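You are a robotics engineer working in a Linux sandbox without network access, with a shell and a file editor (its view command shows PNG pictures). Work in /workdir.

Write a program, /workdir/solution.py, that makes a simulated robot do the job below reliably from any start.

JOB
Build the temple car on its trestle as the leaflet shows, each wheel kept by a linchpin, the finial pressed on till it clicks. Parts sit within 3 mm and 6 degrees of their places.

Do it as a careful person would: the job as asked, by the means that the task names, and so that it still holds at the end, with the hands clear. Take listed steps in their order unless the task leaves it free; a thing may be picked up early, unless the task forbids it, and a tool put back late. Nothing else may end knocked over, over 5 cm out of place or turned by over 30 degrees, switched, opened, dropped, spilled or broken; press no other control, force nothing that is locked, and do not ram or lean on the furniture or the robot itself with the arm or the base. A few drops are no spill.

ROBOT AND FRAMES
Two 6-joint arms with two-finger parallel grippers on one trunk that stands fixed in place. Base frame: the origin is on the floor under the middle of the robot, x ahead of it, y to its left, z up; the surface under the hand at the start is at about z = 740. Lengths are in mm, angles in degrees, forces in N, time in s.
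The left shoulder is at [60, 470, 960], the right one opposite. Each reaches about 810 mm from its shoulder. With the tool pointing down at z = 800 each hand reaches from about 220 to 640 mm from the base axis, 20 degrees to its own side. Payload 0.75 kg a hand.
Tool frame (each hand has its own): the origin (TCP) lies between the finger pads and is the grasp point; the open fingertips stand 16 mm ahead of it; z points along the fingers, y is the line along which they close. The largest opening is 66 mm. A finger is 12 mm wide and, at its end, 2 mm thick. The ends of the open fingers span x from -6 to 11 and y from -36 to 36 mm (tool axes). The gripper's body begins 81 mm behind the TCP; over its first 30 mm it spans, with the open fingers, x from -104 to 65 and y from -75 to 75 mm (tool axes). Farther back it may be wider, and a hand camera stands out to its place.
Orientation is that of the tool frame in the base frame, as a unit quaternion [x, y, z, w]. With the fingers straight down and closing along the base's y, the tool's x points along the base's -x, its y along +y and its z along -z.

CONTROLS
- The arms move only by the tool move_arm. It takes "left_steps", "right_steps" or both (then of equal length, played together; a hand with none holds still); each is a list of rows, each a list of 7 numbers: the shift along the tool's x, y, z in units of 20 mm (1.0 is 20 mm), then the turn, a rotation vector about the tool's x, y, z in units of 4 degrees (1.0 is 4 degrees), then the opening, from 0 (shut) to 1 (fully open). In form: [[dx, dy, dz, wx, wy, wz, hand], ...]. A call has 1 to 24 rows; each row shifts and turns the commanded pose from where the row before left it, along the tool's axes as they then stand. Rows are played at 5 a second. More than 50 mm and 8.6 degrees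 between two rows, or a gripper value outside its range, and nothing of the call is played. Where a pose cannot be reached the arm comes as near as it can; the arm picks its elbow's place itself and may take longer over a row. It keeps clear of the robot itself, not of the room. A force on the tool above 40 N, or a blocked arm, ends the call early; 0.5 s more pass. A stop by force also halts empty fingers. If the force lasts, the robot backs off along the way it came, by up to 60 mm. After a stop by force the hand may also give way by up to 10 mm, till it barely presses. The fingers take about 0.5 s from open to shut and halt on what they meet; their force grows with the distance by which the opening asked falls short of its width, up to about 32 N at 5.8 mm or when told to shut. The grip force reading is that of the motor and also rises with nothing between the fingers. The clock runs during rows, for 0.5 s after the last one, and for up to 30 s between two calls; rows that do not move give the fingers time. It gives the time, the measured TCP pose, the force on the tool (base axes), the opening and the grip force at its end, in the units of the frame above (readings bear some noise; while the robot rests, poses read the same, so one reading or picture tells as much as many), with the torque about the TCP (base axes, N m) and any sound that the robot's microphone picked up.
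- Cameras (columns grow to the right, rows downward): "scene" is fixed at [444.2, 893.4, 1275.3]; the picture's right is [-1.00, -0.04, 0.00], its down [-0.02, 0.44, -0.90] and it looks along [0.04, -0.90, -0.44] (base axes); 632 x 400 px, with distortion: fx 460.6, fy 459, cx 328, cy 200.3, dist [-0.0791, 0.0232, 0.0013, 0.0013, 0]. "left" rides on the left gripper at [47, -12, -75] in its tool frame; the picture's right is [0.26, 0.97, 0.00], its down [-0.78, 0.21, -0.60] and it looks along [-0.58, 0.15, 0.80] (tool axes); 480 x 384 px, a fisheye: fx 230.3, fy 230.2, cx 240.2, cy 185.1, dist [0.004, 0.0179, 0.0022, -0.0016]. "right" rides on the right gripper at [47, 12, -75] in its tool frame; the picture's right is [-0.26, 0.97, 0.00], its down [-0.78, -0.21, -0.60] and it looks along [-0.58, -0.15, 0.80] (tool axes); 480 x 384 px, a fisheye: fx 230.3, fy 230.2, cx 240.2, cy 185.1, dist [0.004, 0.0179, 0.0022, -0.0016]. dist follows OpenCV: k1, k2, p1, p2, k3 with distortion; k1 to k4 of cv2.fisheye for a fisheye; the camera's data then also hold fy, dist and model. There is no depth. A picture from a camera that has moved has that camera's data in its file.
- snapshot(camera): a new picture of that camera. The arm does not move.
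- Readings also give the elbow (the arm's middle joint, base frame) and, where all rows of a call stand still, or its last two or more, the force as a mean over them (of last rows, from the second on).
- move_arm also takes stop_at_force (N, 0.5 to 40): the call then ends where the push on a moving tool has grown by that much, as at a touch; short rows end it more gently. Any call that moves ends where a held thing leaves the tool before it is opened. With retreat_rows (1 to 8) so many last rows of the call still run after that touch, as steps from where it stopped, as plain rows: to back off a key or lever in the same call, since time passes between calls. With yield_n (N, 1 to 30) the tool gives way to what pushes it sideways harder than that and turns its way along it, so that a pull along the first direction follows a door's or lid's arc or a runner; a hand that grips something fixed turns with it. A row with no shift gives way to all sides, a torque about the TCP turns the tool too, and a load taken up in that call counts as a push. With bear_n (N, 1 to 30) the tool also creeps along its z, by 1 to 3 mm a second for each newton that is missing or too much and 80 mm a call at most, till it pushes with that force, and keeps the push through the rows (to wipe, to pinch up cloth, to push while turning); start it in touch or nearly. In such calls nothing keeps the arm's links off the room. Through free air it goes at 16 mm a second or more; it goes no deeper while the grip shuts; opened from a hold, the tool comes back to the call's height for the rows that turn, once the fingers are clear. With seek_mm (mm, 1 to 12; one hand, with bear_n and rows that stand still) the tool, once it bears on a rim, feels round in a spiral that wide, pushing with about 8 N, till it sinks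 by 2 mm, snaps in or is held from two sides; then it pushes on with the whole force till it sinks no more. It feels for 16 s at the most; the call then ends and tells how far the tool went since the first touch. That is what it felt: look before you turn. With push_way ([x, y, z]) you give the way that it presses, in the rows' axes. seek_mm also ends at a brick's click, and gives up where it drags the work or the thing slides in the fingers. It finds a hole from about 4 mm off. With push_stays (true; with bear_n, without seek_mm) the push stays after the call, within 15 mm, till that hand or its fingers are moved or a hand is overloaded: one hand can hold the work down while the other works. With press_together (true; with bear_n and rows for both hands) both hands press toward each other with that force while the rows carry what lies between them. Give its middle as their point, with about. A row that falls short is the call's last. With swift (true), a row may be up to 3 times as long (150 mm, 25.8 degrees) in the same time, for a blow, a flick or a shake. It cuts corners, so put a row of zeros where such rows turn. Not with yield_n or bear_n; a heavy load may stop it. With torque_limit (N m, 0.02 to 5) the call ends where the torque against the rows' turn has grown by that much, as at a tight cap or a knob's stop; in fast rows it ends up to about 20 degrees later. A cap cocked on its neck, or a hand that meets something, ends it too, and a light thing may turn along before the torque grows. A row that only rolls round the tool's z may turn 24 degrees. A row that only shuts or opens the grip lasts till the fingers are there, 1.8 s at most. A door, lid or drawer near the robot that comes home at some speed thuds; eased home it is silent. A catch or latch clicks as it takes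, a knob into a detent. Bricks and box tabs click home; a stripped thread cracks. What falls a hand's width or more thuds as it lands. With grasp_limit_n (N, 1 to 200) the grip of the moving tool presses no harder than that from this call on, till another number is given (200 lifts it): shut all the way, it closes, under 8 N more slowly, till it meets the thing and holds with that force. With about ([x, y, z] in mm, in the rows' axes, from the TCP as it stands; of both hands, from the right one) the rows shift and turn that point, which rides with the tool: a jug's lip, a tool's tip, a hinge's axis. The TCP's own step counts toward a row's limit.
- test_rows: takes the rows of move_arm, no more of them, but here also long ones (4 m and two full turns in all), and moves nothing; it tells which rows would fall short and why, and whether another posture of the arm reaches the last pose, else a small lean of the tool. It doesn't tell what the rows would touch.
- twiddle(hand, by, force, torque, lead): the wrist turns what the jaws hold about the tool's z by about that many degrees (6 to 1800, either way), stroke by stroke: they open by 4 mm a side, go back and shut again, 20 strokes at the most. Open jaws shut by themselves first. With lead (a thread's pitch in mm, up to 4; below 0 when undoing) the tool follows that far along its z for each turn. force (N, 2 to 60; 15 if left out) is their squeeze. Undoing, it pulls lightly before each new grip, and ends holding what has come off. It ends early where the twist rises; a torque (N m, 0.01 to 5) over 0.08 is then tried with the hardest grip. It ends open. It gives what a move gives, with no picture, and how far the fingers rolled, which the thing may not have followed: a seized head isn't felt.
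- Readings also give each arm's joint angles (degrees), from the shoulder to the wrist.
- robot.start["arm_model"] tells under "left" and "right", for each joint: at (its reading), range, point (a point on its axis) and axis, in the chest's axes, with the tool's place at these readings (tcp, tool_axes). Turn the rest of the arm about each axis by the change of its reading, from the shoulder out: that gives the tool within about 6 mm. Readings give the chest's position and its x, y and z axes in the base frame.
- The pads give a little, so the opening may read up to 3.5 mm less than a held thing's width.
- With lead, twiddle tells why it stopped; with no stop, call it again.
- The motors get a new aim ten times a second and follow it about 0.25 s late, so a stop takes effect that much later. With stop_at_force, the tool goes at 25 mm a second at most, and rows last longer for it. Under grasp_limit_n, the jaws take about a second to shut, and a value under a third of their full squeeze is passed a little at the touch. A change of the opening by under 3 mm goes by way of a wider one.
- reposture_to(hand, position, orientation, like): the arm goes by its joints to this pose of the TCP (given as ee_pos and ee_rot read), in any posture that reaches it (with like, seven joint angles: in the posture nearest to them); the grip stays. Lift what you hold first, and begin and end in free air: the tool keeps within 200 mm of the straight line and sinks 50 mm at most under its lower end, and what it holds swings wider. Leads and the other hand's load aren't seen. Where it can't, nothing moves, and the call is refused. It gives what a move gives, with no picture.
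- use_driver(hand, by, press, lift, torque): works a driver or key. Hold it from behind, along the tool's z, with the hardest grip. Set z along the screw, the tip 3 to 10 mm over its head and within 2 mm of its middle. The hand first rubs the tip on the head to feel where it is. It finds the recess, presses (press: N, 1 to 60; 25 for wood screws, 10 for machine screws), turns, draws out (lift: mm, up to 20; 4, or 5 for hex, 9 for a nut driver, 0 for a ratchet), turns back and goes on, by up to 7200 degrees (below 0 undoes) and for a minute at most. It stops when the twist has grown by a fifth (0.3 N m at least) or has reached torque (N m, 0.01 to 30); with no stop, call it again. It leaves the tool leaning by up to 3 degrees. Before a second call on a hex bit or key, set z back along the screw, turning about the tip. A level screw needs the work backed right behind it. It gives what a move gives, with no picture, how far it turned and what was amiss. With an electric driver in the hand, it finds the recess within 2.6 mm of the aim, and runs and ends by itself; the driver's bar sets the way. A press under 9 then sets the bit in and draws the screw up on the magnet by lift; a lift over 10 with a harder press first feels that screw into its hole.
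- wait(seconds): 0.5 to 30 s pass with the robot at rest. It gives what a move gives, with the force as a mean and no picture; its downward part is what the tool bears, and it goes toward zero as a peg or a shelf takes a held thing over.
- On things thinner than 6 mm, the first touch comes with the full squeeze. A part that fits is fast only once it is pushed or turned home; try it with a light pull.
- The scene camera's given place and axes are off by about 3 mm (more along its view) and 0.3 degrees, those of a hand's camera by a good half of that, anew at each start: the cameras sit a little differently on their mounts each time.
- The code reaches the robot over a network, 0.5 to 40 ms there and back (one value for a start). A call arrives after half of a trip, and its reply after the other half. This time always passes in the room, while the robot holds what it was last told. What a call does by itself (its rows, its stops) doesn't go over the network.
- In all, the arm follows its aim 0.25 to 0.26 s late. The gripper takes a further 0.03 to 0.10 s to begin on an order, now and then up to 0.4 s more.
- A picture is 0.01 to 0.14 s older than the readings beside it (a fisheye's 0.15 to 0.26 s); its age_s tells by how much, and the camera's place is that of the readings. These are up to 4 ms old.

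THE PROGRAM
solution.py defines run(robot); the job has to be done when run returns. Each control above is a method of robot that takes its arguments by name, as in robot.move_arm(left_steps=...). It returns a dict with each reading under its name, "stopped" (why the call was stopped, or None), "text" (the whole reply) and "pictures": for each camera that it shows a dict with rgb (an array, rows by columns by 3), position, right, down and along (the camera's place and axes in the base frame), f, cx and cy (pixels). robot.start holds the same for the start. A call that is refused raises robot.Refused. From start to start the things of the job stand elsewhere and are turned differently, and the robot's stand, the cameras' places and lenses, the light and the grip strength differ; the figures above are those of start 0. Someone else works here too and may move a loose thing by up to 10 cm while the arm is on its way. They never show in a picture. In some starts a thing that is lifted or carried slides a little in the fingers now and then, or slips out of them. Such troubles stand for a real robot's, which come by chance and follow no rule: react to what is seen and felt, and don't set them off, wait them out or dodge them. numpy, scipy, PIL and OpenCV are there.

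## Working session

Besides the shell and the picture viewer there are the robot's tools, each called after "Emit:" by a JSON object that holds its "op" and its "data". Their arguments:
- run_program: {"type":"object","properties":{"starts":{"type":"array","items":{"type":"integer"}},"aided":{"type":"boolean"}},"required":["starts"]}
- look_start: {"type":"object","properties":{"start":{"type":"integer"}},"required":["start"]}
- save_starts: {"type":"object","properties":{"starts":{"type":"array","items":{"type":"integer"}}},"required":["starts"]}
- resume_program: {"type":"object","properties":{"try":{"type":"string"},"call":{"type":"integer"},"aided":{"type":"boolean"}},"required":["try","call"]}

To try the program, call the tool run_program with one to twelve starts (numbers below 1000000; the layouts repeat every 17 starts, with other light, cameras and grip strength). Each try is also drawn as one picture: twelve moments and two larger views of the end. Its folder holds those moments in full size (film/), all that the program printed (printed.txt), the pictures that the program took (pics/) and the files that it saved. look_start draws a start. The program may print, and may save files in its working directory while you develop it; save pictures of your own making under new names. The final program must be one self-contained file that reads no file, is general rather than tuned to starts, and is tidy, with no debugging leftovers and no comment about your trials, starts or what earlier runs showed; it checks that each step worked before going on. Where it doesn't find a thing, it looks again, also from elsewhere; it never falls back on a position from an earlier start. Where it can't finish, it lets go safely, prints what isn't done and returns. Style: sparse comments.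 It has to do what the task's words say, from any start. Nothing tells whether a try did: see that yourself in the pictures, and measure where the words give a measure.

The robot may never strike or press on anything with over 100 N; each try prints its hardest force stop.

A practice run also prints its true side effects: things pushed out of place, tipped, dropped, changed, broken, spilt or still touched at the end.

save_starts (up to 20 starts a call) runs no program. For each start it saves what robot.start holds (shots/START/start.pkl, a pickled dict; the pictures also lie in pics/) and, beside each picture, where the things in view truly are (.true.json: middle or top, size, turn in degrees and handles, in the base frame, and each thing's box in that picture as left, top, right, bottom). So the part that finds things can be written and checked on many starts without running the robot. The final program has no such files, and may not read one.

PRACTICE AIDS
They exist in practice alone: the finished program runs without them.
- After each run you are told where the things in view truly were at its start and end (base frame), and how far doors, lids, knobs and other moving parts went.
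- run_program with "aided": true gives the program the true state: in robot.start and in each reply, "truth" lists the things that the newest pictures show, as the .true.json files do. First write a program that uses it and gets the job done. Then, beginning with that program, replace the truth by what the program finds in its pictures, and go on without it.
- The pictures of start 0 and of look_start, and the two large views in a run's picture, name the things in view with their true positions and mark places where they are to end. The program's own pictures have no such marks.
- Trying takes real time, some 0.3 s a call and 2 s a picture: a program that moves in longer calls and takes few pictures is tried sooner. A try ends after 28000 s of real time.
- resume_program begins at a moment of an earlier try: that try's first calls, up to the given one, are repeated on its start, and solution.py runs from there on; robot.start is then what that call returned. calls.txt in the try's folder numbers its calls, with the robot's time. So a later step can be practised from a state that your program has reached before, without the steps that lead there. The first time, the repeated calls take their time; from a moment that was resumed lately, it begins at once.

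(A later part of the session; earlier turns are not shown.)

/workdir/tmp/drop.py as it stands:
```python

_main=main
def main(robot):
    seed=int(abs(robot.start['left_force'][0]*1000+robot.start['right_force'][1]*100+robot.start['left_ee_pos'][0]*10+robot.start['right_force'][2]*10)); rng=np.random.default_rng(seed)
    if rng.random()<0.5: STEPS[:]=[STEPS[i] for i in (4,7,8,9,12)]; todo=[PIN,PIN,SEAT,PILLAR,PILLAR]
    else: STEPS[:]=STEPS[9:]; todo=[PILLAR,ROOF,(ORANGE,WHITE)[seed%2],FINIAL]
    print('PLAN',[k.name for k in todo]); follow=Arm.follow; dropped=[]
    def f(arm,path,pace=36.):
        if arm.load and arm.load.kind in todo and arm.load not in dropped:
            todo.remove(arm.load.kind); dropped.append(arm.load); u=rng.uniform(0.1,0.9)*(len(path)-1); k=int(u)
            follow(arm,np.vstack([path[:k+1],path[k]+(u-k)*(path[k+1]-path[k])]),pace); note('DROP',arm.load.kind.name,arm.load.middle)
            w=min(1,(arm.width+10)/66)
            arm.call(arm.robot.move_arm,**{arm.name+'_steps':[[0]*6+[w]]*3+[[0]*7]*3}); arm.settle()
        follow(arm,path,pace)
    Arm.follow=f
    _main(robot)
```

```bash
cd /workdir && cat src/j_main.py src/z_main.py src/g_sight.py
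```

```text
# ---------------------------------------------------------------- the job

class Builder(Fitter):
    """Follows the leaflet, and sets right what goes wrong on the way."""

    def errand(self, kind):
        """The next place that a part of this kind is to fill, and the run up to it."""
        place = [place for k, place in STEPS if k is kind][sum(p.fitted for p in self.parts if p.kind is kind)]
        return place, run_up(place[:3, 2], kind.depth)

    def in_the_way(self, kind, margin):
        """The loose parts that lie where the next part of a kind has to pass, the nearest first."""
        place = self.errand(kind)[0]
        path = [Thing(kind.shapes, pose=place @ frame(out * EZ)) for out in np.linspace(0, kind.depth + 7, 4)]
        gaps = {part: clearance(carried(part.pose[None], part.kind.balls), path, 99.0)[0] for part in self.loose()}
        return [part for part in sorted(gaps, key=gaps.get) if gaps[part] < margin]

    def cramped(self, kind):
        """Whether no hand has room at the next place of a kind."""
        return all((costs > 18).all() for count in (24, 72)
                   for _, _, costs in self.styles(Part(kind), *self.errand(kind), count).values())

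    def free_spots(self, part):
        """Spots on the mat with room for a part: some that both arms reach, and some for each arm."""
        size, spots = norm(part.kind.skin - part.kind.middle, axis=1).max(), []
        grid = np.mgrid[-160:91:15, -345:346:15, 29:30].reshape(3, -1).T
        ring = np.c_[np.vstack([r * turns(EZ, circle(10))[:, :3, 0] for r in (0, size / 2, size)]), [28] * 30]
        yard = Thing([], [Box(span(80), span(125), (0, 60), 'none')])
        tight = clearance(np.c_[grid, 0 * grid[:, 0]][:, None] + ring, self.things(part) + [yard], 0.0)
        far = cdist(grid, [arm.base[:3, 3] for arm in self.arms])
        for reach, count in (far.max(1), 3), (far[:, 0].clip(450), 5), (far[:, 1].clip(450), 7):
            for spot in grid[(reach + 3 * tight ** 2).argsort()] * (1, 1, 0):
                if len(spots) < count and all(norm(spot - other) > 70 for other in spots):
                    spots.append(spot)
        return spots

    def stations(self, part):
        """Poses in which a part can rest on the free spots, by the effort of fitting it from there."""
        kind, pose, found = part.kind, part.pose, []
        styles = self.styles(part, *self.errand(kind), 36)
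        for spot, tilt in itertools.product(self.free_spots(part), kind.rests[:1 if kind in (PILLAR, ROOF) else 2]):
            for yaw in circle(12)[:3] if kind is ROOF else circle(8 if 0 < tilt < 180 else 1):
                part.pose = resting(kind, spot, turns(EZ, [yaw]) @ turns(EY, tilt * DEG))[0]
                rolling = abs(part.pose[1, 2]) + np.sin(tilt * DEG)
                found.append((min(self.best_grasp(part, styles).cost, HOPELESS) + rolling, part.pose))
        part.pose = pose
        return sorted(found, key=lambda station: station[0])

    def choose(self, parts, due):
        """The grasp that best gets one of the parts to its place, by way of a station if need be or if it is early."""
        kind, plans = parts[0].kind, [(np.inf, None)]
        place, lift = self.errand(kind)
        for count in (24, 72) if due else ():
            styles = self.styles(parts[0], place, lift, count)
            for part in parts:
                grasp = self.best_grasp(part, styles)
                plans.append((grasp.cost - part.middle[1] * np.sign(place[1, 3]) / 400, grasp))
            if min(cost for cost, _ in plans) < 4.5:
                break
        if min(cost for cost, _ in plans) > 8:
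            for part in parts:
                easiest = self.best_grasp(part, self.styles(part, count=72))
                plans.append((easiest.cost + 15, easiest))
                for then, station in self.stations(part)[:12] if easiest.cost < np.inf else ():
                    if easiest.cost + then + 2 < min(cost for cost, _ in plans):
                        grasp = self.best_grasp(part, self.styles(part, station))
                        plans.append((grasp.cost + then + 1, grasp))
        cost, grasp = min(plans, key=lambda plan: plan[0])
        if cost == np.inf:
            for part in parts:
                part.doubtful = True
            raise Trouble(f'the {kind.name} is out of reach')
        note('==', kind.name, place[:3, 3], grasp.arm.name, grasp.cost, cost, 'tilt', np.arctan2(-grasp.tool[2, 0], -grasp.tool[2, 2]) / DEG, grasp.part.middle, grasp.arm.reply['clock'])
        return grasp

    def hand_over(self, giver, goals, most):
        """Passes the held part to the other hand, if that can then bring it to one of the goals."""
        part, taker, found = giver.load, giver.other, []
        ways = turns(EZ, circle(12))[:, None] @ turns(EY, np.array([95, 115, 135]) * DEG)
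        ways = (ways[:, :, None] @ turns(EZ, circle(8))).reshape(-1, 4, 4)
        postures = giver.solve(frame((-130, (giver.base + taker.base)[1, 3] / 2, 170)) @ ways)
        for giver.q in postures[strain(postures).argsort()[:30]]:
            part.pose = giver.tool() @ giver.hold
            if self.room(giver, giver.q[None], giver.width, giver.hold, part)[0] > 25:
                for extra, styles in goals:
                    grasp = self.best_grasp(part, {taker: styles[taker]}, giver.things())
                    found.append((grasp.cost + extra + strain(giver.q), giver.q, grasp))
        giver.read(giver.reply)
        cost, posture, grasp = min(found, key=lambda plan: plan[0], default=(np.inf, None, None))
        note('handover', cost, posture is not None and posture / DEG)
        if cost > most:
            return False
        self.travel(giver, posture, 28)
        giver.busy = True
        self.approach(grasp)
        if self.measure_hold(giver, [self.close_up(arm, part.middle) for arm in self.arms]) < FAINT:
            giver.astray = True
            raise Trouble(f'the {part.kind.name} cannot be made out in the fingers')
        self.close_on(grasp)
        taker.engaged = False
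        self.let_go(giver)
        return True

    def deliver(self, arm, due):
        """Fits the held part, or else gets it into a better grasp or out of the way."""
        part, (place, lift) = arm.load, self.errand(arm.load.kind)
        if arm.astray:
            return self.lay_down(arm)
        if due and self.aim_at(arm, place, lift)[1] < HOPELESS:
            return self.put(arm, place, place[:3, 2], part.kind.depth)
        stations = self.stations(part)
        cost, station = min(((then + self.aim_at(arm, pose, 18 * EZ)[1], pose) for then, pose in stations),
                            key=lambda plan: plan[0])
        if cost > 14:
            goals = [(stations[0][0], self.styles(part, stations[0][1]))] + [(0, self.styles(part, place, lift))] * due
            if self.hand_over(arm, goals, min(cost, HOPELESS)):
                return
        note('set down', cost, station[:3, 3], station[:3, 2])
        return self.put(arm, station) if cost < np.inf else self.lay_down(arm)

    def lay_down(self, arm):
        """Lowers a part, however it lies in the fingers, till it meets the mat, and lets go."""
        part, kind = arm.load, arm.load.kind
        ways = turns(EZ, circle(12))[:, None] @ turns(EY, np.array([125, 150, 175]) * DEG)
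        ways = (ways[:, :, None] @ turns(EZ, circle(12))).reshape(-1, 4, 4) @ frame(-TIP)
        ways[:, 2, 3] -= carried(ways @ arm.hold, kind.balls)[..., 2].min(1).clip(None, -8)
        tools = np.concatenate([frame(spot) @ ways for spot in self.free_spots(part)])
        cost = self.effort(arm, part, tools, np.full(len(tools), arm.width), 8, 45 * EZ)
        cost += 3 * np.abs(np.arccos((tools @ arm.hold)[:, 2, 2].clip(-1, 1)) - kind.rests[0] * DEG)
        if cost.min() == np.inf:
            raise Trouble(f'there is no room to lay the {kind.name} down')
        tool = tools[cost.argmin()]
        self.travel(arm, arm.solve(shifted(tool, 45 * EZ)), 28)
        for level in np.arange(42, 5 - apply(tool, TIP)[2], -3):
            arm.step(shifted(tool, level * EZ))
            if arm.miss[2] < -5:
                break
        self.let_go(arm)

    def tidy(self):
        """Frees the hands after a mishap, and finds again what is not where it was."""
        for arm in self.arms:
            arm.busy = arm.slipped = False
        for arm in self.arms:
            if (part := arm.load) and arm.width < (arm.girth / 2 if arm.engaged else 1.2):
                print(f'the {part.kind.name} has left the fingers')
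                arm.load = None
                if not arm.engaged:
                    fall = cast(self.things(part), part.middle, -EZ[None])[0].clip(0, 300)
                    part.pose = shifted(part.pose, (20 - fall) * EZ)
            if arm.engaged and arm.load and not arm.clicked:
                arm.relax()
                self.draw_out(arm, part.way_off() or [15 * EZ])
            elif arm.engaged:
                self.let_go(arm)
        if not any(arm.load for arm in self.arms):
            doubtful = [part for part in self.loose() if part.doubtful]
            for part in doubtful:
                self.study(part)
            if any(part.pose is None for part in doubtful):
                self.take_stock()

    def build(self, kind, place):
        """Works on one step of the leaflet until its part is seen to sit in its place."""
        for _ in range(30):
            try:
                for arm in self.arms:
                    arm.clicked &= kind is FINIAL
                self.tidy()
                for part in self.loose():
                    if part.kind is kind and (self.arms[0].clicked if kind is FINIAL else part.sits_at(place)):
                        part.pose, part.fitted = place, True
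                        return True
                holders = [arm for arm in self.arms if arm.load]
                strays = self.in_the_way(kind, 60 if not holders and self.cramped(kind) else 8)
                if holders:
                    self.deliver(holders[0], holders[0].load.kind is kind and not strays)
                elif parts := strays[:1] or [part for part in self.loose() if part.kind is kind]:
                    self.pick(self.choose(parts, parts[0].kind is kind))
                else:
                    self.take_stock()
            except (Trouble, self.robot.Refused) as trouble:
                note('TROUBLE')
                print(trouble)
        return False

    def withdraw(self):
        """Lays down what is still held and takes both hands clear."""
        for arm in 2 * self.arms:
            arm.busy = arm.slipped = False
            try:
                if arm.engaged:
                    self.let_go(arm)
                if arm.load:
                    self.lay_down(arm)
                self.park(arm)
            except (Trouble, self.robot.Refused) as trouble:
                print(trouble)


def run(robot):
    builder, done = Builder(robot), 0
    try:
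        builder.find_board()
        builder.take_stock()
        while done < len(STEPS) and builder.build(*STEPS[done]):
            done += 1
    except (Trouble, robot.Refused) as trouble:
        print(trouble)
    builder.withdraw()
    missing = ', '.join(kind.name for kind, _ in STEPS[done:])
    print(f'Not done: {missing}.' if missing else 'The temple car is built.')
# ---------------------------------------------------------------- seeing

def toward(way, weight=3.0):
    return lambda ways: weight * (1 - ways @ unit(way))


def deck_in(view):
    """Where a view shows the red deck, at its height."""
    grid = np.stack(np.meshgrid(np.arange(-220, 221, 4), np.arange(-340, 341, 4), DECK, indexing='ij'), -1)[:, :, 0]
    uv = view.pixels(grid)
    shade = lookup(view.tone, uv)
    red = np.float32((shade[..., 1] - 1.5 * shade[..., 2] > 0.1) & (shade[..., 1] > 0.03) & view.shows(uv))
    score = cv2.blur(red, (25, 35)) - 0.5 * cv2.blur(red, (35, 45))
    if score.max() > 0.5:
        return grid[np.unravel_index(score.argmax(), score.shape)] * (1, 1, 0)


class Sight(Room):
    """Takes pictures and keeps the model of the room true to them."""

    def __init__(self, robot):
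        super().__init__(robot)
        self.parts = [Part(*rack) for rack in RACKS]
        self.parts += [Part(kind) for kind in (ROOF, ORANGE, BLUE, SEAT, WHEEL, WHEEL, WHEEL, WHEEL, FINIAL, WHITE)]
        self.angles = itertools.count(0, 2.4)

    def register(self, view, pivot, cov, draws=1500):
        """Corrects the pose of a view by the edges of the board and the car."""
        for wide in (True, False):
            outline = Outline(view, [self.board, self.car], self.things())
            if wide:
                fit = Fit([outline], pivot, cov).rough(draws).fine((6, 4))
            else:
                fit = Fit([outline], view.pose[:3, 3], spread(3, 1)).fine()
            view.pose = inv(fit.move) @ view.pose
        return fit

    def look(self, arm):
        if arm.way.any():
            arm.settle()
        view = View(self.robot.snapshot(camera=arm.name)['pictures'][arm.name])
        view.balance(arm.white)
        if len(arm.sights) < 3 and not arm.load:
            self.find_fingers(arm, view)
        view.pose = arm.tool() @ arm.mount
        view.hide(arm.things() + arm.other.things())
        mat = cv2.erode(np.uint8(view.expect(self.things()) == PAINT['mat']), None) & view.usable[2::GRID, 2::GRID]
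        if mat.sum() > 200:
            arm.white = np.percentile(view.raw[2::GRID, 2::GRID][mat > 0], 60 if arm.sights else 75, axis=0)
            view.balance(arm.white)
        if arm.sights:
            cov, draws = (spread(8, 2), 3000) if len(arm.sights) < 5 else (spread(2, 0.5), 300)
            fit = self.register(view, view.pose[:3, 3], cov, draws)
        else:
            deck = deck_in(view)
            if deck is None:
                return None
            self.anchor(shifted(arm.stand @ inv(arm.shoulder), -deck), [a for a in self.arms if not a.sights])
            view.pose = shifted(view.pose, -deck)
            fit = self.register(view, DECK * EZ, spread((8, 8, 15), 3), 6000)
        if fit.share > 0.4 and fit.count > 60:
            arm.calibrate(view.pose, fit.cov)
        view.pose, view.hands = arm.tool() @ arm.mount, arm.things() + arm.other.things()
        view.hide(view.hands)
        for part in self.loose():
            if norm(part.middle - view.pose[:3, 3]) < 300 and part.confirmed < 2:
                fit = Fit([Outline(view, [part], self.things() + view.hands, 2)], part.middle, spread(1.5, 2)).fine()
                part.doubtful |= fit.total > 15 and fit.share < 0.12
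        return view

    def loose(self):
        return [part for part in self.things(*(arm.load for arm in self.arms))[3:] if not part.fitted]

    def find_fingers(self, arm, view):
        """Finds how the camera sits on the hand from the outline of the fingertips."""
        hand = Thing(*fingers(arm.width))
        arm.selfies.append((copy.copy(view), hand))
        for view, _ in arm.selfies:
            view.pose = MOUNT[arm.name]
        outlines = [Outline(view, [hand], [hand]) for view, hand in arm.selfies]
        fit = Fit(outlines, view.pose[:3, 3], spread((1.5, 1.5, 2.2), 0.15)).rough().fine()
        if fit.share > 0.4:
            arm.mount = inv(fit.move) @ MOUNT[arm.name]

    def find_board(self):
        for arm in self.arms:
            arm.repose()
        for arm, y in itertools.product(self.arms, (0, 120, -120, 0, 220, -220)):
            if not arm.sights and self.face(arm, (0, y, DECK), toward((-1, SIDE[arm.name], 3)), (340,)):
                self.look(arm)
        if not all(arm.sights for arm in self.arms):
            raise Trouble('the chassis is not to be seen')

    def survey(self, turn):
        views = []
        for arm in self.arms:
            arm.opening = OPEN
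            for spot, way in (((-150, 50, 0), (-0.3, 1, 3)), ((90, 130, 0), (0, 1, 2)), ((50, 320, 0), (0.3, 0.3, 2)),
                              ((-130, 300, 0), (0.5, 0.5, 2)), ((-120, 190, 0), (-1, 0.6, 2))):
                mirror = np.array((1, SIDE[arm.name], 1))
                if self.face(arm, spot * mirror, toward(rot(turn * EZ) @ way * mirror, 6), (290,)):
                    views.append(self.look(arm))
        return views

    def find_leaflet(self, views):
        """Finds the line along which the pale leaflet stands on the table."""
        grid, white = np.mgrid[120:400:4, -400:600:4, TABLE:TABLE + 1].T[0, :, :, None], np.array([PAINT['white']])
        odds, shown = sum(np.array(Evidence(view).explain(self.things()).odds(grid, white)) for view in views)
        x, y, yaw = np.mgrid[140:300:4, -100:340:8, -20:21].reshape(3, -1)
        poses = turns(EZ, yaw * DEG)
        poses[:, :3, 3] = np.c_[x, y, 0 * x + TABLE]

        def paleness(marks):
            spots = carried(poses, np.array([(*mark, 0, 0) for mark in marks]))[..., :2]
            return lookup(np.float32(odds / (shown + 0.5))[..., 0], (spots - grid[0, 0, 0, :2]) / 4).sum(1)

        along = np.linspace(-203, 203, 15)
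        score = paleness([(6, s) for s in along]) - paleness([(-6, s) for s in along] + [(6, -217), (6, 217)])
        if score.max() > 10:
            self.leaflet = leaflet_model(poses[score.argmax()])
        note('leaflet', score.max(), self.leaflet.pose[:3, 3])

    def refine(self, part, views, cov, pivot=None, rough=False):
        """Moves a part onto its edges in the views."""
        start, scene = part.pose, self.things(part) + [part, self.leaflet]
        pivot, nudge = part.middle if pivot is None else pivot, np.zeros(6)
        for reaches in [()] * rough + [(4, 2.5), (2.5, 1.5)]:
            outlines = [Outline(view, [part], scene + view.hands, max(2, 380 / norm(view.pose[:3, 3] - pivot)))
                        for view in views]
            for outline in outlines:
                outline.x = apply(start @ inv(part.pose), outline.x)
            fit = Fit(outlines, pivot, cov, nudge)
            nudge = (fit.fine(reaches) if reaches else fit.rough()).nudge
            part.pose = fit.move @ start
        return fit

    def judge(self, part, evidence, cov, rough=False):
        """Refines the guessed pose of a part and rates it by its edges and its colours."""
        fit = self.refine(part, [e.view for e in evidence], cov, rough=rough)
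        odds, area = sum(e.rate(part.kind, part.pose[None]) for e in evidence)[:, 0]
        return fit.share * fit.count / (fit.count + 8) + 0.5 * odds / (area + 0.3) - 0.04 * (part.pose[2, 2] < -0.5)

    def matches(self, part, evidence, ground):
        """Rated poses in which a part may lie on a grid of the ground."""
        kind, found = part.kind, []
        for spot in likely_spots(kind, evidence, ground)[:6]:
            near = sorted((e for e in evidence if e.odds(spot[None] + 12 * EZ, kind.paints[:1])[1][0]),
                          key=lambda e: norm(e.view.pose[:3, 3] - spot))[:5]
            around = ground[norm((ground - spot)[..., :2], axis=2) < kind.size].round()
            levels, flat = around[:, 2], np.zeros(3)
            guesses = [(z, flat, False) for z in np.unique(levels) if (levels == z).mean() > 0.15]
            guesses.append((levels.mean(), flat, True))
            if np.ptp(levels):
                steep = np.arctan2(np.ptp(levels), 0.9 * kind.radius)
                guesses.append((levels.min(), steep * unit(np.cross(np.cov(around.T)[2], EZ)), False))
            for (z, slope, leaning), tilt in itertools.product(guesses, kind.rests if near else ()):
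                part.pose = likely_pose(kind, near, np.r_[spot[:2], z], tilt, slope, leaning)
                leaning |= slope.any()
                cov = spread(3, 12) if leaning else spread((3, 3, 0.4), (0.7, 0.7, 12))
                for rough in False, True:
                    score = self.judge(part, near, cov, rough)
                    gap = clearance(carried(part.pose[None], kind.balls), self.things(part), 12.0)[0]
                    found.append((score - 0.03 * abs(gap) - 0.05 * leaning, part.pose))
                    if score < 0.1:
                        break
            if any(score > 0.55 for score, _ in found):
                break
        return found

    def haunts(self, part):
        """Where a part is believed to be, and where it may have stayed behind on the car."""
        kind, place = STEPS[sum(p.fitted for p in self.parts)]
        poses = [] if part.pose is None else [part.pose]
        if part.kind is kind and part.tried and not any(p.way_off() for p in self.loose() if p is not part):
            poses += [place @ frame(out * EZ) for out in np.arange(0, kind.depth, 4)]
        return poses

    def find(self, parts, views, near=None):
        """Looks for parts in the views: at their haunts, on the board and the table, and on the car."""
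        x, y = np.arange(-256, 200, 4.0), np.arange(-540, 541, 4.0)
        if near is not None:
            x, y = (a[np.abs(a - np.clip(b, a[0], a[-1])) < 150] for a, b in zip((x, y), near))
        grid = np.stack(np.meshgrid(x, y, 0, indexing='ij'), -1)[:, :, 0]
        rays = unit(grid.reshape(-1, 3) - 1e5 * EZ)
        evidence = [Evidence(view).explain(self.things(*parts) + [self.leaflet]) for view in views]
        for part in parts:
            found = [(0.25 if near is None else max(0.25, 0.4 - 0.05 * part.losses), None)]
            for part.pose in self.haunts(part) if views else ():
                found.append((self.judge(part, evidence, spread(2, 4)) - 0.05, part.pose))
            for below in [self.board], [self.board, self.car] + [p for p in self.parts if p.fitted]:
                heights = 1e5 + cast(below, 1e5 * EZ, rays)[0] * rays[:, 2]
                found += self.matches(part, evidence, grid + heights.reshape(len(x), -1, 1) * EZ) if views else []
                score, part.pose = max(found, key=lambda match: match[0])
                if score > 0.45:
                    break
            part.doubtful = part.pose is not None and score < 0.5
            if part.pose is not None:
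                evidence = [e.explain([part]) for e in evidence]
            note('found', part.kind.name, score, part.pose is not None and (part.middle, part.pose[:3, 2]))

    def study(self, part):
        """Looks closely, from two sides, at the spot where a part should be."""
        spot = part.middle
        arm = min(self.arms, key=lambda arm: norm(arm.base[:3, 3] - spot))
        views, way, arm.opening = [], unit((arm.base[:3, 3] - spot) * (1, 1, 0)), OPEN
        marks = spot + 12 * np.array([(a, b, 0.5) for a, b in CORNERS])
        for turn in (0.9, -0.9):
            if self.face(arm, spot, toward(rot(turn * EZ) @ way + 1.2 * EZ, 5), (220, 270), marks, (part,)):
                views.append(self.look(arm))
        self.find([part], views, spot)
        part.confirmed = part.confirmed + 1 if part.pose is not None and norm(part.middle - spot) < 3 else 0
        part.doubtful, part.losses = False, part.losses + (part.pose is None)

    def take_stock(self):
        """Finds all loose parts, and looks again from elsewhere for those that it misses."""
        for _ in range(3):
            views = self.survey(next(self.angles))
            if views:
                self.find_leaflet(views)
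            self.fences = [self.leaflet]
            note('errors', [a.errors / np.repeat((DEG, 1, DEG), (6, 3, 3)) for a in self.arms], [a.base[:3, 3] for a in self.arms])
            self.find([part for part in self.parts if part.pose is None], views)
            for part in self.loose():
                if part.doubtful:
                    self.study(part)
            if all(part.pose is not None for part in self.parts):
                return
```

```bash
cd /workdir && grep -v '^ *$' runs/022_start100/printed.txt | head -60 | cut -c1-200; echo; cat dev/log.sh dev/sum.sh; cat tmp/c2.py
```

```text
26 leaflet 23.49 [196.0 124.0 -18.0]
26 errors ([0.2 0.2 -0.3 -0.7 -1.1 -0.8 -7.3 8.6 2.5 -0.1 0.0 0.1] [-0.7 -0.4 0.2 3.5 -0.7 1.6 5.3 -11.3 3.6 0.2 0.3 -0.5]) ([-459.3 422.6 202.5] [-454.7 -521.3 203.6])
26 found roof 1.03 ([-82.9 354.2 45.7] [-0.0 0.0 1.0])
26 found orange dome 1.24 ([7.8 -396.3 8.9] [0.0 0.0 1.0])
26 found blue dome 1.26 ([-109.6 -386.4 8.5] [0.0 0.0 1.0])
26 found lotus seat 0.94 ([-132.0 245.2 23.9] [-0.0 0.0 1.0])
26 found wheel 0.87 ([-168.9 29.3 28.1] [-0.7 0.8 -0.0])
26 found wheel 0.82 ([-195.1 192.1 28.3] [0.8 0.6 -0.0])
26 found wheel 0.82 ([-190.2 -230.0 28.3] [0.2 -1.0 -0.0])
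26 found wheel 1.05 ([-198.0 -163.2 28.4] [0.9 0.3 -0.0])
26 found finial 1.26 ([31.0 -311.2 17.8] [-0.0 -0.0 1.0])
26 found white dome 1.08 ([-221.7 -333.6 -6.9] [-0.0 0.0 1.0])
26 MODE 2 right 2.78 60.00
29 before grasp orange dome [0.4 -0.3 0.4 0.1 -0.0 0.0] 0.84 74.44
37 gripped 54.00 52.80 [0.3 0.5 -0.8]
42 CARRIED 52.80 52.80
49   close up right [0.0 0.0 0.0] 0.00 0.00 [-40.4 -87.3 14.4]
50   close up left [0.0 0.0 0.0] 0.00 0.00 [-221.9 222.8 102.1]
50   hold (0.72 0.18 0.68) [-0.1 -0.3 0.1 0.3 -0.1 -0.0]
54    in 5.60 [1.5 -0.3 5.6] [0.4 0.1 0.1] [-0.8 0.7 2.1] (3.00 -1.70 0.60)
55    in 3.60 [0.7 -0.3 3.4] [0.3 -0.2 0.1] [-1.1 0.8 2.2] (0.20 -0.40 2.10)
56    in 1.60 [0.2 -0.2 1.5] [0.4 -0.1 0.2] [-1.2 0.9 2.3] (2.70 -0.90 2.20)
57    in -0.40 [0.3 0.3 0.6] [0.1 0.2 0.1] [-1.3 0.8 1.8] (-4.10 -0.30 3.80)
58    in -1.50 [0.3 0.3 0.5] [0.1 0.2 0.1] [-1.5 0.6 0.9] (-7.90 -0.80 6.30)
67   close up right [0.0 0.0 0.0] 0.00 0.00 [-51.6 -123.6 27.6]
68   close up left [0.0 0.0 0.0] 0.00 0.00 [-222.5 222.4 103.2]
68 placed orange dome [0.5 0.8 0.2 -0.1 0.3 0.1] 0.83
68 MODE 0 right 2.65 56.00
71 before grasp orange dome [0.6 -0.4 -0.1 -0.1 -0.2 0.0] 0.84 52.86
78 gripped 54.00 51.30 [0.8 0.3 0.0]
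84 CARRIED 50.60 51.30
84 TROUBLE
no free way for the right arm
84 set down 6.35 [-40.0 -345.0 0.0] [0.0 0.0 1.0]
84 TROUBLE
no free way for the right arm
84 set down 6.35 [-40.0 -345.0 0.0] [0.0 0.0 1.0]
84 TROUBLE
no free way for the right arm
84 set down 6.35 [-40.0 -345.0 0.0] [0.0 0.0 1.0]
84 TROUBLE
no free way for the right arm
84 set down 6.35 [-40.0 -345.0 0.0] [0.0 0.0 1.0]
84 TROUBLE
no free way for the right arm
84 set down 6.35 [-40.0 -345.0 0.0] [0.0 0.0 1.0]
84 TROUBLE
no free way for the right arm
84 set down 6.35 [-40.0 -345.0 0.0] [0.0 0.0 1.0]
84 TROUBLE
no free way for the right arm
84 set down 6.35 [-40.0 -345.0 0.0] [0.0 0.0 1.0]
84 TROUBLE
no free way for the right arm
84 set down 6.35 [-40.0 -345.0 0.0] [0.0 0.0 1.0]
84 TROUBLE
no free way for the right arm
84 set down 6.35 [-40.0 -345.0 0.0] [0.0 0.0 1.0]
84 TROUBLE
no free way for the right arm

#!/bin/sh
# log.sh run start [from] [to] [all]
sed 's/ *$//; s/-0\.0/0.0/g' /workdir/runs/$1_start$2/printed.txt | awk -v a=${3:-0} -v b=${4:-99999} '($1+0>=a && $1+0<=b) || $1+0==0' | if [ -n "$5" ]; then cat; else grep -v -e '   in ' -e '   press ' -e 'close up' -e ' found '; fi | cut -c1-170
#!/bin/sh
# sum.sh run [starts]: only the unusual lines
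r=$1; shift; [ $# = 0 ] && set -- $(ls -d /workdir/runs/${r}_start* | sed 's/.*start//')
for s in "$@"; do echo "--- $s"; sed 's/ *$//; s/-0\.0/0.0/g' /workdir/runs/${r}_start$s/printed.txt | grep -v -E '^[0-9]+ +(in|press|close up|found|hold|gripped|before grasp|placed|==|errors|leaflet) ' | grep -v '^$' | awk '/TROUBLE/{n=$1; next} {k=$0; gsub(/[-0-9. ]+/,"",k); if(++c[k]<=3) print n,$0; n=""}' | cut -c1-140 | head -${N:-14}; done
import sys,glob as _g
run_,s=sys.argv[1:3]
exec(open('/workdir/dev/env.py').read().replace('/workdir/src/',f'/workdir/tmp/src{run_}/'))
# replay a run and keep every look with the state of the parts
out=[]; note=lambda *a:None; sketch=lambda *a:None; print_=print; print=lambda *a:None
old=Sight.look
def look(w,arm):
    pre=arm.tool()@arm.mount; v=old(w,arm)
    out.append(dict(n=COUNT[0],pic=dict(w.robot.last['pictures'][arm.name]),pose=v.pose,pre=pre,white=arm.white,cam=arm.name,hands=[(a.tool(),a.width,a.base@links(a.q+a.errors[:6])[1]) for a in w.arms],
        parts=[(p.kind.name,p.pose,p.fitted,any(a.load is p for a in w.arms)) for p in w.parts],truth=w.robot.last.get('truth'),q=arm.q,arms=[(a.q,a.errors,a.base,a.mount) for a in w.arms],trunk=w.trunk.pose))
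    if len(sys.argv)>3 and COUNT[0]>=int(sys.argv[3]): raise EOFError
    return v
Sight.look=look
if run_=='019': main=run; exec(open('/workdir/tmp/drop.py').read()); run=main
try: run(Replay(f'/workdir/runs/{run_}_start{s}'))
except BaseException as e: print_('ended',COUNT[0],repr(e)[:100])
pickle.dump(out,open(f'/workdir/tmp/looks{run_}_{s}.pkl','wb'))
print_(s,len(out))
```

```bash
cd /workdir && grep -v '^ *$' runs/022_start132/printed.txt | head -14 | cut -c1-200; echo; grep -E 'orange|==' runs/021_start132/printed.txt | head -12 | cut -c1-200; echo;  grep -v '^ *$' runs/022_start114/printed.txt | grep -v ' in ' | head -70 | cut -c1-200
```

```text
26 leaflet 23.25 [176.0 236.0 -18.0]
26 errors ([-0.2 0.3 -0.5 1.3 0.9 -0.7 -1.0 -4.8 1.6 0.0 -0.1 -0.1] [0.3 0.2 -0.2 -1.5 0.7 1.3 -3.9 8.2 3.2 -0.1 -0.1 0.2]) ([-453.0 421.2 201.6] [-451.9 -517.8 203.2])
26 found roof 0.88 ([30.2 325.3 54.3] [0.0 0.0 1.0])
26 found orange dome 1.00 ([48.5 -96.5 9.0] [-0.0 -0.0 1.0])
26 found blue dome 1.20 ([30.8 -402.5 8.7] [-0.0 0.0 1.0])
26 found lotus seat 1.00 ([-123.1 369.9 24.2] [-0.0 0.0 1.0])
26 found wheel 0.79 ([-170.9 -38.7 28.1] [0.3 0.9 -0.0])
26 found wheel 0.81 ([-125.0 -215.1 27.9] [0.0 1.0 -0.0])
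26 found wheel 0.97 ([-158.3 92.9 28.2] [1.0 -0.2 -0.0])
26 found wheel 0.97 ([-182.0 226.0 28.3] [1.0 -0.0 -0.0])
26 found finial 1.31 ([-60.9 -248.2 17.2] [0.0 -0.0 1.0])
26 found white dome 0.97 ([165.7 -160.5 -7.0] [-0.0 -0.0 -1.0])
Traceback (most recent call last):
  File "solution.py", line 1864, in run

26 found orange dome 1.00 ([48.5 -96.6 9.0] [-0.0 0.0 1.0])
26 == wheel [48.0 63.2 31.8] left 1.54 0.97 tilt 72.00 [-182.0 226.0 28.2] 42.40
Not done: wheel, wheel, wheel, wheel, linchpin, linchpin, linchpin, linchpin, lotus seat, pillar, pillar, pillar, pillar, roof, orange dome, blue dome, white dome, finial.

26 leaflet 23.34 [220.0 164.0 -18.0]
26 errors ([0.3 -0.3 0.1 -1.4 0.6 0.5 4.7 2.0 3.2 -0.2 0.4 0.2] [0.0 -0.0 -0.1 -0.2 -1.7 -0.8 -16.4 -12.3 3.3 0.1 0.3 0.0]) ([-451.3 424.0 203.2] [-460.4 -518.3 203.3])
26 found roof 0.94 ([-158.0 311.1 45.7] [0.0 -0.0 1.0])
26 found orange dome 1.33 ([-9.1 -278.1 8.8] [-0.0 -0.0 1.0])
26 found blue dome 0.80 ([-61.6 -440.1 2.1] [-0.0 -0.7 0.7])
26 found lotus seat 0.99 ([-54.9 379.9 24.2] [0.0 0.0 1.0])
26 found wheel 0.90 ([-114.1 30.9 28.4] [1.0 -0.1 -0.0])
26 found wheel 0.83 ([-158.0 -205.1 28.2] [1.0 0.0 -0.0])
26 found wheel 1.04 ([-157.7 -84.2 28.4] [1.0 -0.2 0.0])
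26 found wheel 0.83 ([-190.6 189.1 28.4] [1.0 0.0 -0.0])
26 found finial 1.11 ([41.0 -243.2 17.7] [-0.0 0.0 1.0])
26 found white dome 1.04 ([-213.8 -291.4 1.6] [-0.8 -0.0 0.7])
26 MODE 1 right 2.21 0.00
28 before grasp orange dome [0.4 0.2 -0.8 -0.1 0.0 -0.1] 0.91 150.49
36 gripped 54.00 52.40 [-0.6 0.4 -0.4]
40 CARRIED 52.40 52.40
46   close up right [-0.0 0.0 0.0] 0.82 0.03 [-41.9 -23.2 97.3]
47   close up left [-0.0 0.0 -0.0] 0.65 0.09 [0.7 315.5 101.3]
47   hold (0.64 0.39 0.57) [0.2 -0.2 1.1 0.2 -1.5 -0.0]
64   close up right [-0.0 -0.0 -0.0] 0.72 0.05 [-36.8 -22.1 129.8]
65   close up left [0.0 0.0 -0.0] 0.67 0.09 [1.6 314.8 103.3]
65 placed orange dome [2.7 1.2 -1.0 0.2 -0.2 -0.0] 0.93
69 found orange dome 1.27 ([-52.7 -269.2 9.4] [-0.0 -0.0 1.0])
69 MODE 2 right 2.55 56.00
72 before grasp orange dome [-0.2 0.2 -0.1 0.3 0.1 0.1] 0.79 91.89
80 gripped 54.00 51.10 [0.8 0.9 -0.1]
85 STOP clock: 142.7 left_ee_pos: [455.8, 0.4, 867.7] left_ee_rot: [0.707, 0.53, -0.279, 0.376] left_force: [0.9, -0.5, 0.6] left_moment: [0.03, 0.04, -0.05] left_width: 65.9 left_grip_force: 0.0 left
86 TROUBLE
the orange dome has left the fingers
90 found orange dome 1.10 ([-43.2 -245.0 20.1] [0.0 -0.5 0.9])
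90 MODE 0 right 0.93 56.00
93 before grasp orange dome [-0.3 -0.4 -0.7 -1.3 -0.5 -2.5] 0.71 97.24
93 TROUBLE
the linchpin is not where it was seen
97 found linchpin 0.91 ([-34.9 -204.9 22.0] [0.0 0.0 1.0])
97 MODE 1 right 0.92 -16.00
99 before grasp orange dome [0.2 0.6 -0.2 0.4 -0.1 -0.5] 0.90 103.44
107 gripped 54.00 51.90 [0.3 0.6 0.4]
113 CARRIED 51.90 51.90
Traceback (most recent call last):
ValueError: cannot convert float NaN to integer
calls 113 min 6 cpu 49 MB 351
```

```bash
cd /workdir && for d in runs/022_*; do echo "== $d"; grep -E 'MODE|CARRIED|left the fingers|slid|slipped|missed|JAM' $d/printed.txt | cut -c1-60 | sed 's/^[0-9]* //' | tr '\n' '|' | sed 's/MODE/\nMODE/g'; echo; done | head -120
```

```text
== runs/022_start100

MODE 2 right 2.78 60.00|CARRIED 52.80 52.80|
MODE 0 right 2.65 56.00|CARRIED 50.60 51.30|
== runs/022_start104

MODE 2 right 2.94 64.00|CARRIED 52.00 52.00|
MODE 0 right 2.93 56.00|CARRIED 52.50 52.50|
MODE 1 right 2.11 0.00|CARRIED 50.40 50.40|
MODE 2 right 4.90 56.00|CARRIED 50.70 50.70|
MODE 0 right 3.99 56.00|CARRIED 51.00 51.00|
MODE 1 right 2.21 0.00|CARRIED 50.70 50.70|
MODE 2 right 4.83 56.00|CARRIED 52.50 52.50|a part has slipped in the right hand|the wheel has slid in the fingers|the wheel has left the fingers|
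== runs/022_start105

MODE 0 right 3.08 56.00|CARRIED 52.00 52.00|
MODE 1 right 2.18 0.00|CARRIED 52.70 52.70|
MODE 2 right 6.23 56.00|CARRIED 50.70 50.70|
MODE 0 right 5.30 56.00|CARRIED 50.30 50.30|
MODE 1 right 2.15 0.00|CARRIED 51.70 51.70|
MODE 2 right 5.82 56.00|CARRIED 50.70 50.70|
MODE 0 right 6.89 56.00|CARRIED 50.30 50.30|the linchpin has slid in the fingers|JAM linchpin [1.0 -1.6 19.3]|JAM linchpin [1.8 -0.6 19.8]|the linchpin has slid in the fingers|
== runs/022_start109

MODE None right 20.75 -40.00|CARRIED 50.30 50.30|
MODE 2 right 3.25 64.00|CARRIED 50.80 51.50|the orange dome has slid in the fingers|
MODE 0 right 2.68 56.00|CARRIED 52.60 52.60|
MODE 1 right 2.03 4.00|CARRIED 52.20 52.30|
MODE None right 3.00 0.00|CARRIED 50.30 50.30|
MODE 0 right 4.53 64.00|CARRIED 52.40 52.80|
MODE 1 right 2.17 0.00|CARRIED 52.70 52.70|
== runs/022_start114

MODE 1 right 2.21 0.00|CARRIED 52.40 52.40|
MODE 2 right 2.55 56.00|the orange dome has left the fingers|
MODE 0 right 0.93 56.00|
MODE 1 right 0.92 -16.00|CARRIED 51.90 51.90|
== runs/022_start115

MODE None right 22.81 40.00|CARRIED 50.50 50.50|
MODE 1 right 2.09 0.00|CARRIED 52.20 52.20|
MODE None right 2.88 0.00|CARRIED 51.60 51.60|
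MODE 0 right 4.25 64.00|CARRIED 52.80 52.80|
MODE 1 right 2.24 0.00|CARRIED 52.80 52.80|
MODE 2 right 4.39 56.00|the orange dome has left the fingers|
MODE 0 right 6.00 56.00|CARRIED 52.80 52.80|
== runs/022_start116

MODE 0 left 3.04 56.00|CARRIED 52.40 52.40|
MODE 1 left 2.07 0.00|CARRIED 50.20 50.20|
MODE 2 right 5.87 60.00|CARRIED 52.10 52.10|
MODE 0 right 3.12 56.00|CARRIED 51.80 51.80|
MODE 1 right 2.22 0.00|CARRIED 52.90 52.90|
MODE 2 right 3.07 56.00|CARRIED 52.40 52.40|
MODE 0 right 3.28 56.00|CARRIED 52.90 52.90|
== runs/022_start131

MODE 2 right 2.86 56.00|CARRIED 51.20 51.00|
MODE 0 right 3.48 56.00|CARRIED 52.90 52.90|
MODE 1 right 2.12 0.00|CARRIED 52.90 52.90|
MODE 2 right 5.01 56.00|CARRIED 51.80 51.80|
MODE 0 right 4.25 56.00|CARRIED 50.70 50.70|
MODE 1 right 2.28 0.00|CARRIED 52.40 52.40|
MODE None right 2.91 0.00|CARRIED 52.40 52.40|JAM linchpin [1.0 1.5 19.8]|
== runs/022_start132
   note('
MODE',
MODE[0],g.arm.name,g.cost,np.arctan2(-g.tool|
== runs/022_start133

MODE 0 left 3.07 56.00|CARRIED 50.70 50.70|
MODE 1 left 2.16 0.00|CARRIED 50.10 50.10|
MODE 2 right 3.28 56.00|CARRIED 52.50 52.50|
MODE 0 right 2.96 56.00|CARRIED 52.80 52.80|
MODE 1 right 2.17 0.00|CARRIED 52.20 52.20|
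MODE None right 2.27 4.00|the fingers missed the orange dome|
MODE 0 right 2.65 56.00|CARRIED 50.40 50.40|
```

```bash
cd /workdir && cat dev/env.py | cut -c1-220; cat dev/rec.py | cut -c1-200; cat tmp/c1.py | cut -c1-200; cat tmp/c4.py | cut -c1-200; ls runs/022_start132 runs/022_start132/pics | head -50
```

```text
import sys,pickle,time,glob
sys.path.insert(0,'/workdir')
from tools import mont,zoom
for f in sorted(glob.glob('/workdir/src/*.py')): exec(compile(open(f).read(),f,'exec'))
KINDS = WHEEL, PIN, SEAT, PILLAR, ROOF, ORANGE, BLUE, WHITE, FINIAL
np.set_printoptions(suppress=True,linewidth=200,precision=2)
def plot(series,w=600,h=170,title='',lim=None):
    im=np.full((h,w,3),255,np.uint8); lo=min(np.nanmin(s) for s in series); hi=max(np.nanmax(s) for s in series)+1e-9
    if lim: lo,hi=lim
    y0=int(h-5-(0-lo)/(hi-lo)*(h-20)); cv2.line(im,(0,y0),(w,y0),(190,190,190))
    for s,c in zip(series,[(255,0,0),(0,150,0),(0,0,255),(0,0,0),(200,0,200)]):
        p=np.c_[np.linspace(5,w-5,len(s)),h-5-(np.array(s)-lo)/(hi-lo)*(h-20)].astype(np.int32); cv2.polylines(im,[p],False,c,1)
        for a in p: cv2.circle(im,tuple(map(int,a)),1,c)
    cv2.putText(im,f'{title} {lo:.2f}..{hi:.2f}',(5,12),0,.45,(0,0,0)); im[-1]=0; im[:,-1]=0; return im
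def draw(view,outs,scale=2,flip=True):
    im=cv2.resize(view.raw,None,fx=scale,fy=scale,interpolation=cv2.INTER_CUBIC)
    for o in outs:
        uv,n=o.project(o.x); miss,cl=o.search(uv,n,1.5) if len(uv) else ([],[])
        for a,m,c in zip(uv,miss,cl):
            q=(a+.5)*scale-.5
            cv2.circle(im,(int(q[0]*8),int(q[1]*8)),6,(0,255,255) if c>0.3 and abs(m)<1 else (255,0,255),-1,cv2.LINE_AA,3)
    return np.ascontiguousarray(im[::-1,::-1]) if flip else im
def calls(folder):
    f=open(folder+'/calls.pkl','rb'); L=[]
    try:
        while 1: L.append(pickle.load(f))
    except Exception: return L
class Replay:
    """answers with the recorded replies; resynchronises at pictures"""
    class Refused(Exception): pass
    def __init__(s,folder): s.L=calls(folder); s.start=s.L[0][2]; s.n=0
    def __getattr__(s,name):
        def call(**k):
            s.n+=1; COUNT[0]=s.n
            if s.n>=len(s.L): raise EOFError
            assert s.L[s.n][0]==name,(s.n,name,s.L[s.n][0])
            s.last=s.L[s.n][2]; return s.last
        return call
exec(open('/workdir/dev/note.py').read()); SKPATH='/workdir/tmp/'
import pickle,time,traceback,zlib
np.set_printoptions(suppress=True,precision=1,linewidth=200)
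T0=time.time()
class Recorder:
    """logs every call and reply so that a try can be replayed offline"""
    def __init__(s,robot):
        s.robot,s.start,s.Refused=robot,robot.start,robot.Refused; s.f=open('calls.pkl','wb'); s.n=0; s.put(('start',{},dict(robot.start)))
    def put(s,x): pickle.dump(x,s.f); s.f.flush()
    def __getattr__(s,name):
        def call(**k):
            assert time.time()-T0<80*60 and s.n<1900,'dev limit'
            r=getattr(s.robot,name)(**k); s.n+=1; COUNT[0]=s.n; s.last=r; s.put((name,k,dict(r))); return r
        return call
def run(robot):
    try: main(Recorder(robot))
    except Exception: print(traceback.format_exc())
    import resource; print('calls',COUNT[0],'min',round((time.time()-T0)/60),'cpu',round(time.process_time()),'MB',resource.getrusage(0).ru_maxrss//1024); print(' '*3000)
exec(open('/workdir/dev/fake.py').read())
sketch=lambda *a:None
_n=note
def note(*a):
    if not str(a[0]).startswith(('   ','  close','found')): _n(*a)
t=time.time(); run(Fake(int(sys.argv[1]))); print('cpu',time.time()-t)
exec(open('/workdir/dev/fake.py').read())
sketch=lambda *a:None
_n=note
def note(*a):
    if not str(a[0]).startswith(('   ','  close','errors','found','before')): _n(*a)
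main=run; exec(open(sys.argv[2]).read())
t=time.time(); main(Fake(int(sys.argv[1]))); print('cpu',time.time()-t)
runs/022_start132:
calls.pkl
calls.txt
film
film.png
pics
printed.txt
solution.py

runs/022_start132/pics:
000_left.json
000_left.png
000_right.json
000_right.png
000_scene.json
000_scene.png
004_left.json
004_left.png
007_right.json
007_right.png
009_left.json
009_left.png
012_left.json
012_left.png
014_left.json
014_left.png
017_left.json
017_left.png
019_left.json
019_left.png
022_right.json
022_right.png
024_right.json
024_right.png
027_right.json
027_right.png
029_right.json
029_right.png
032_right.json
032_right.png
```

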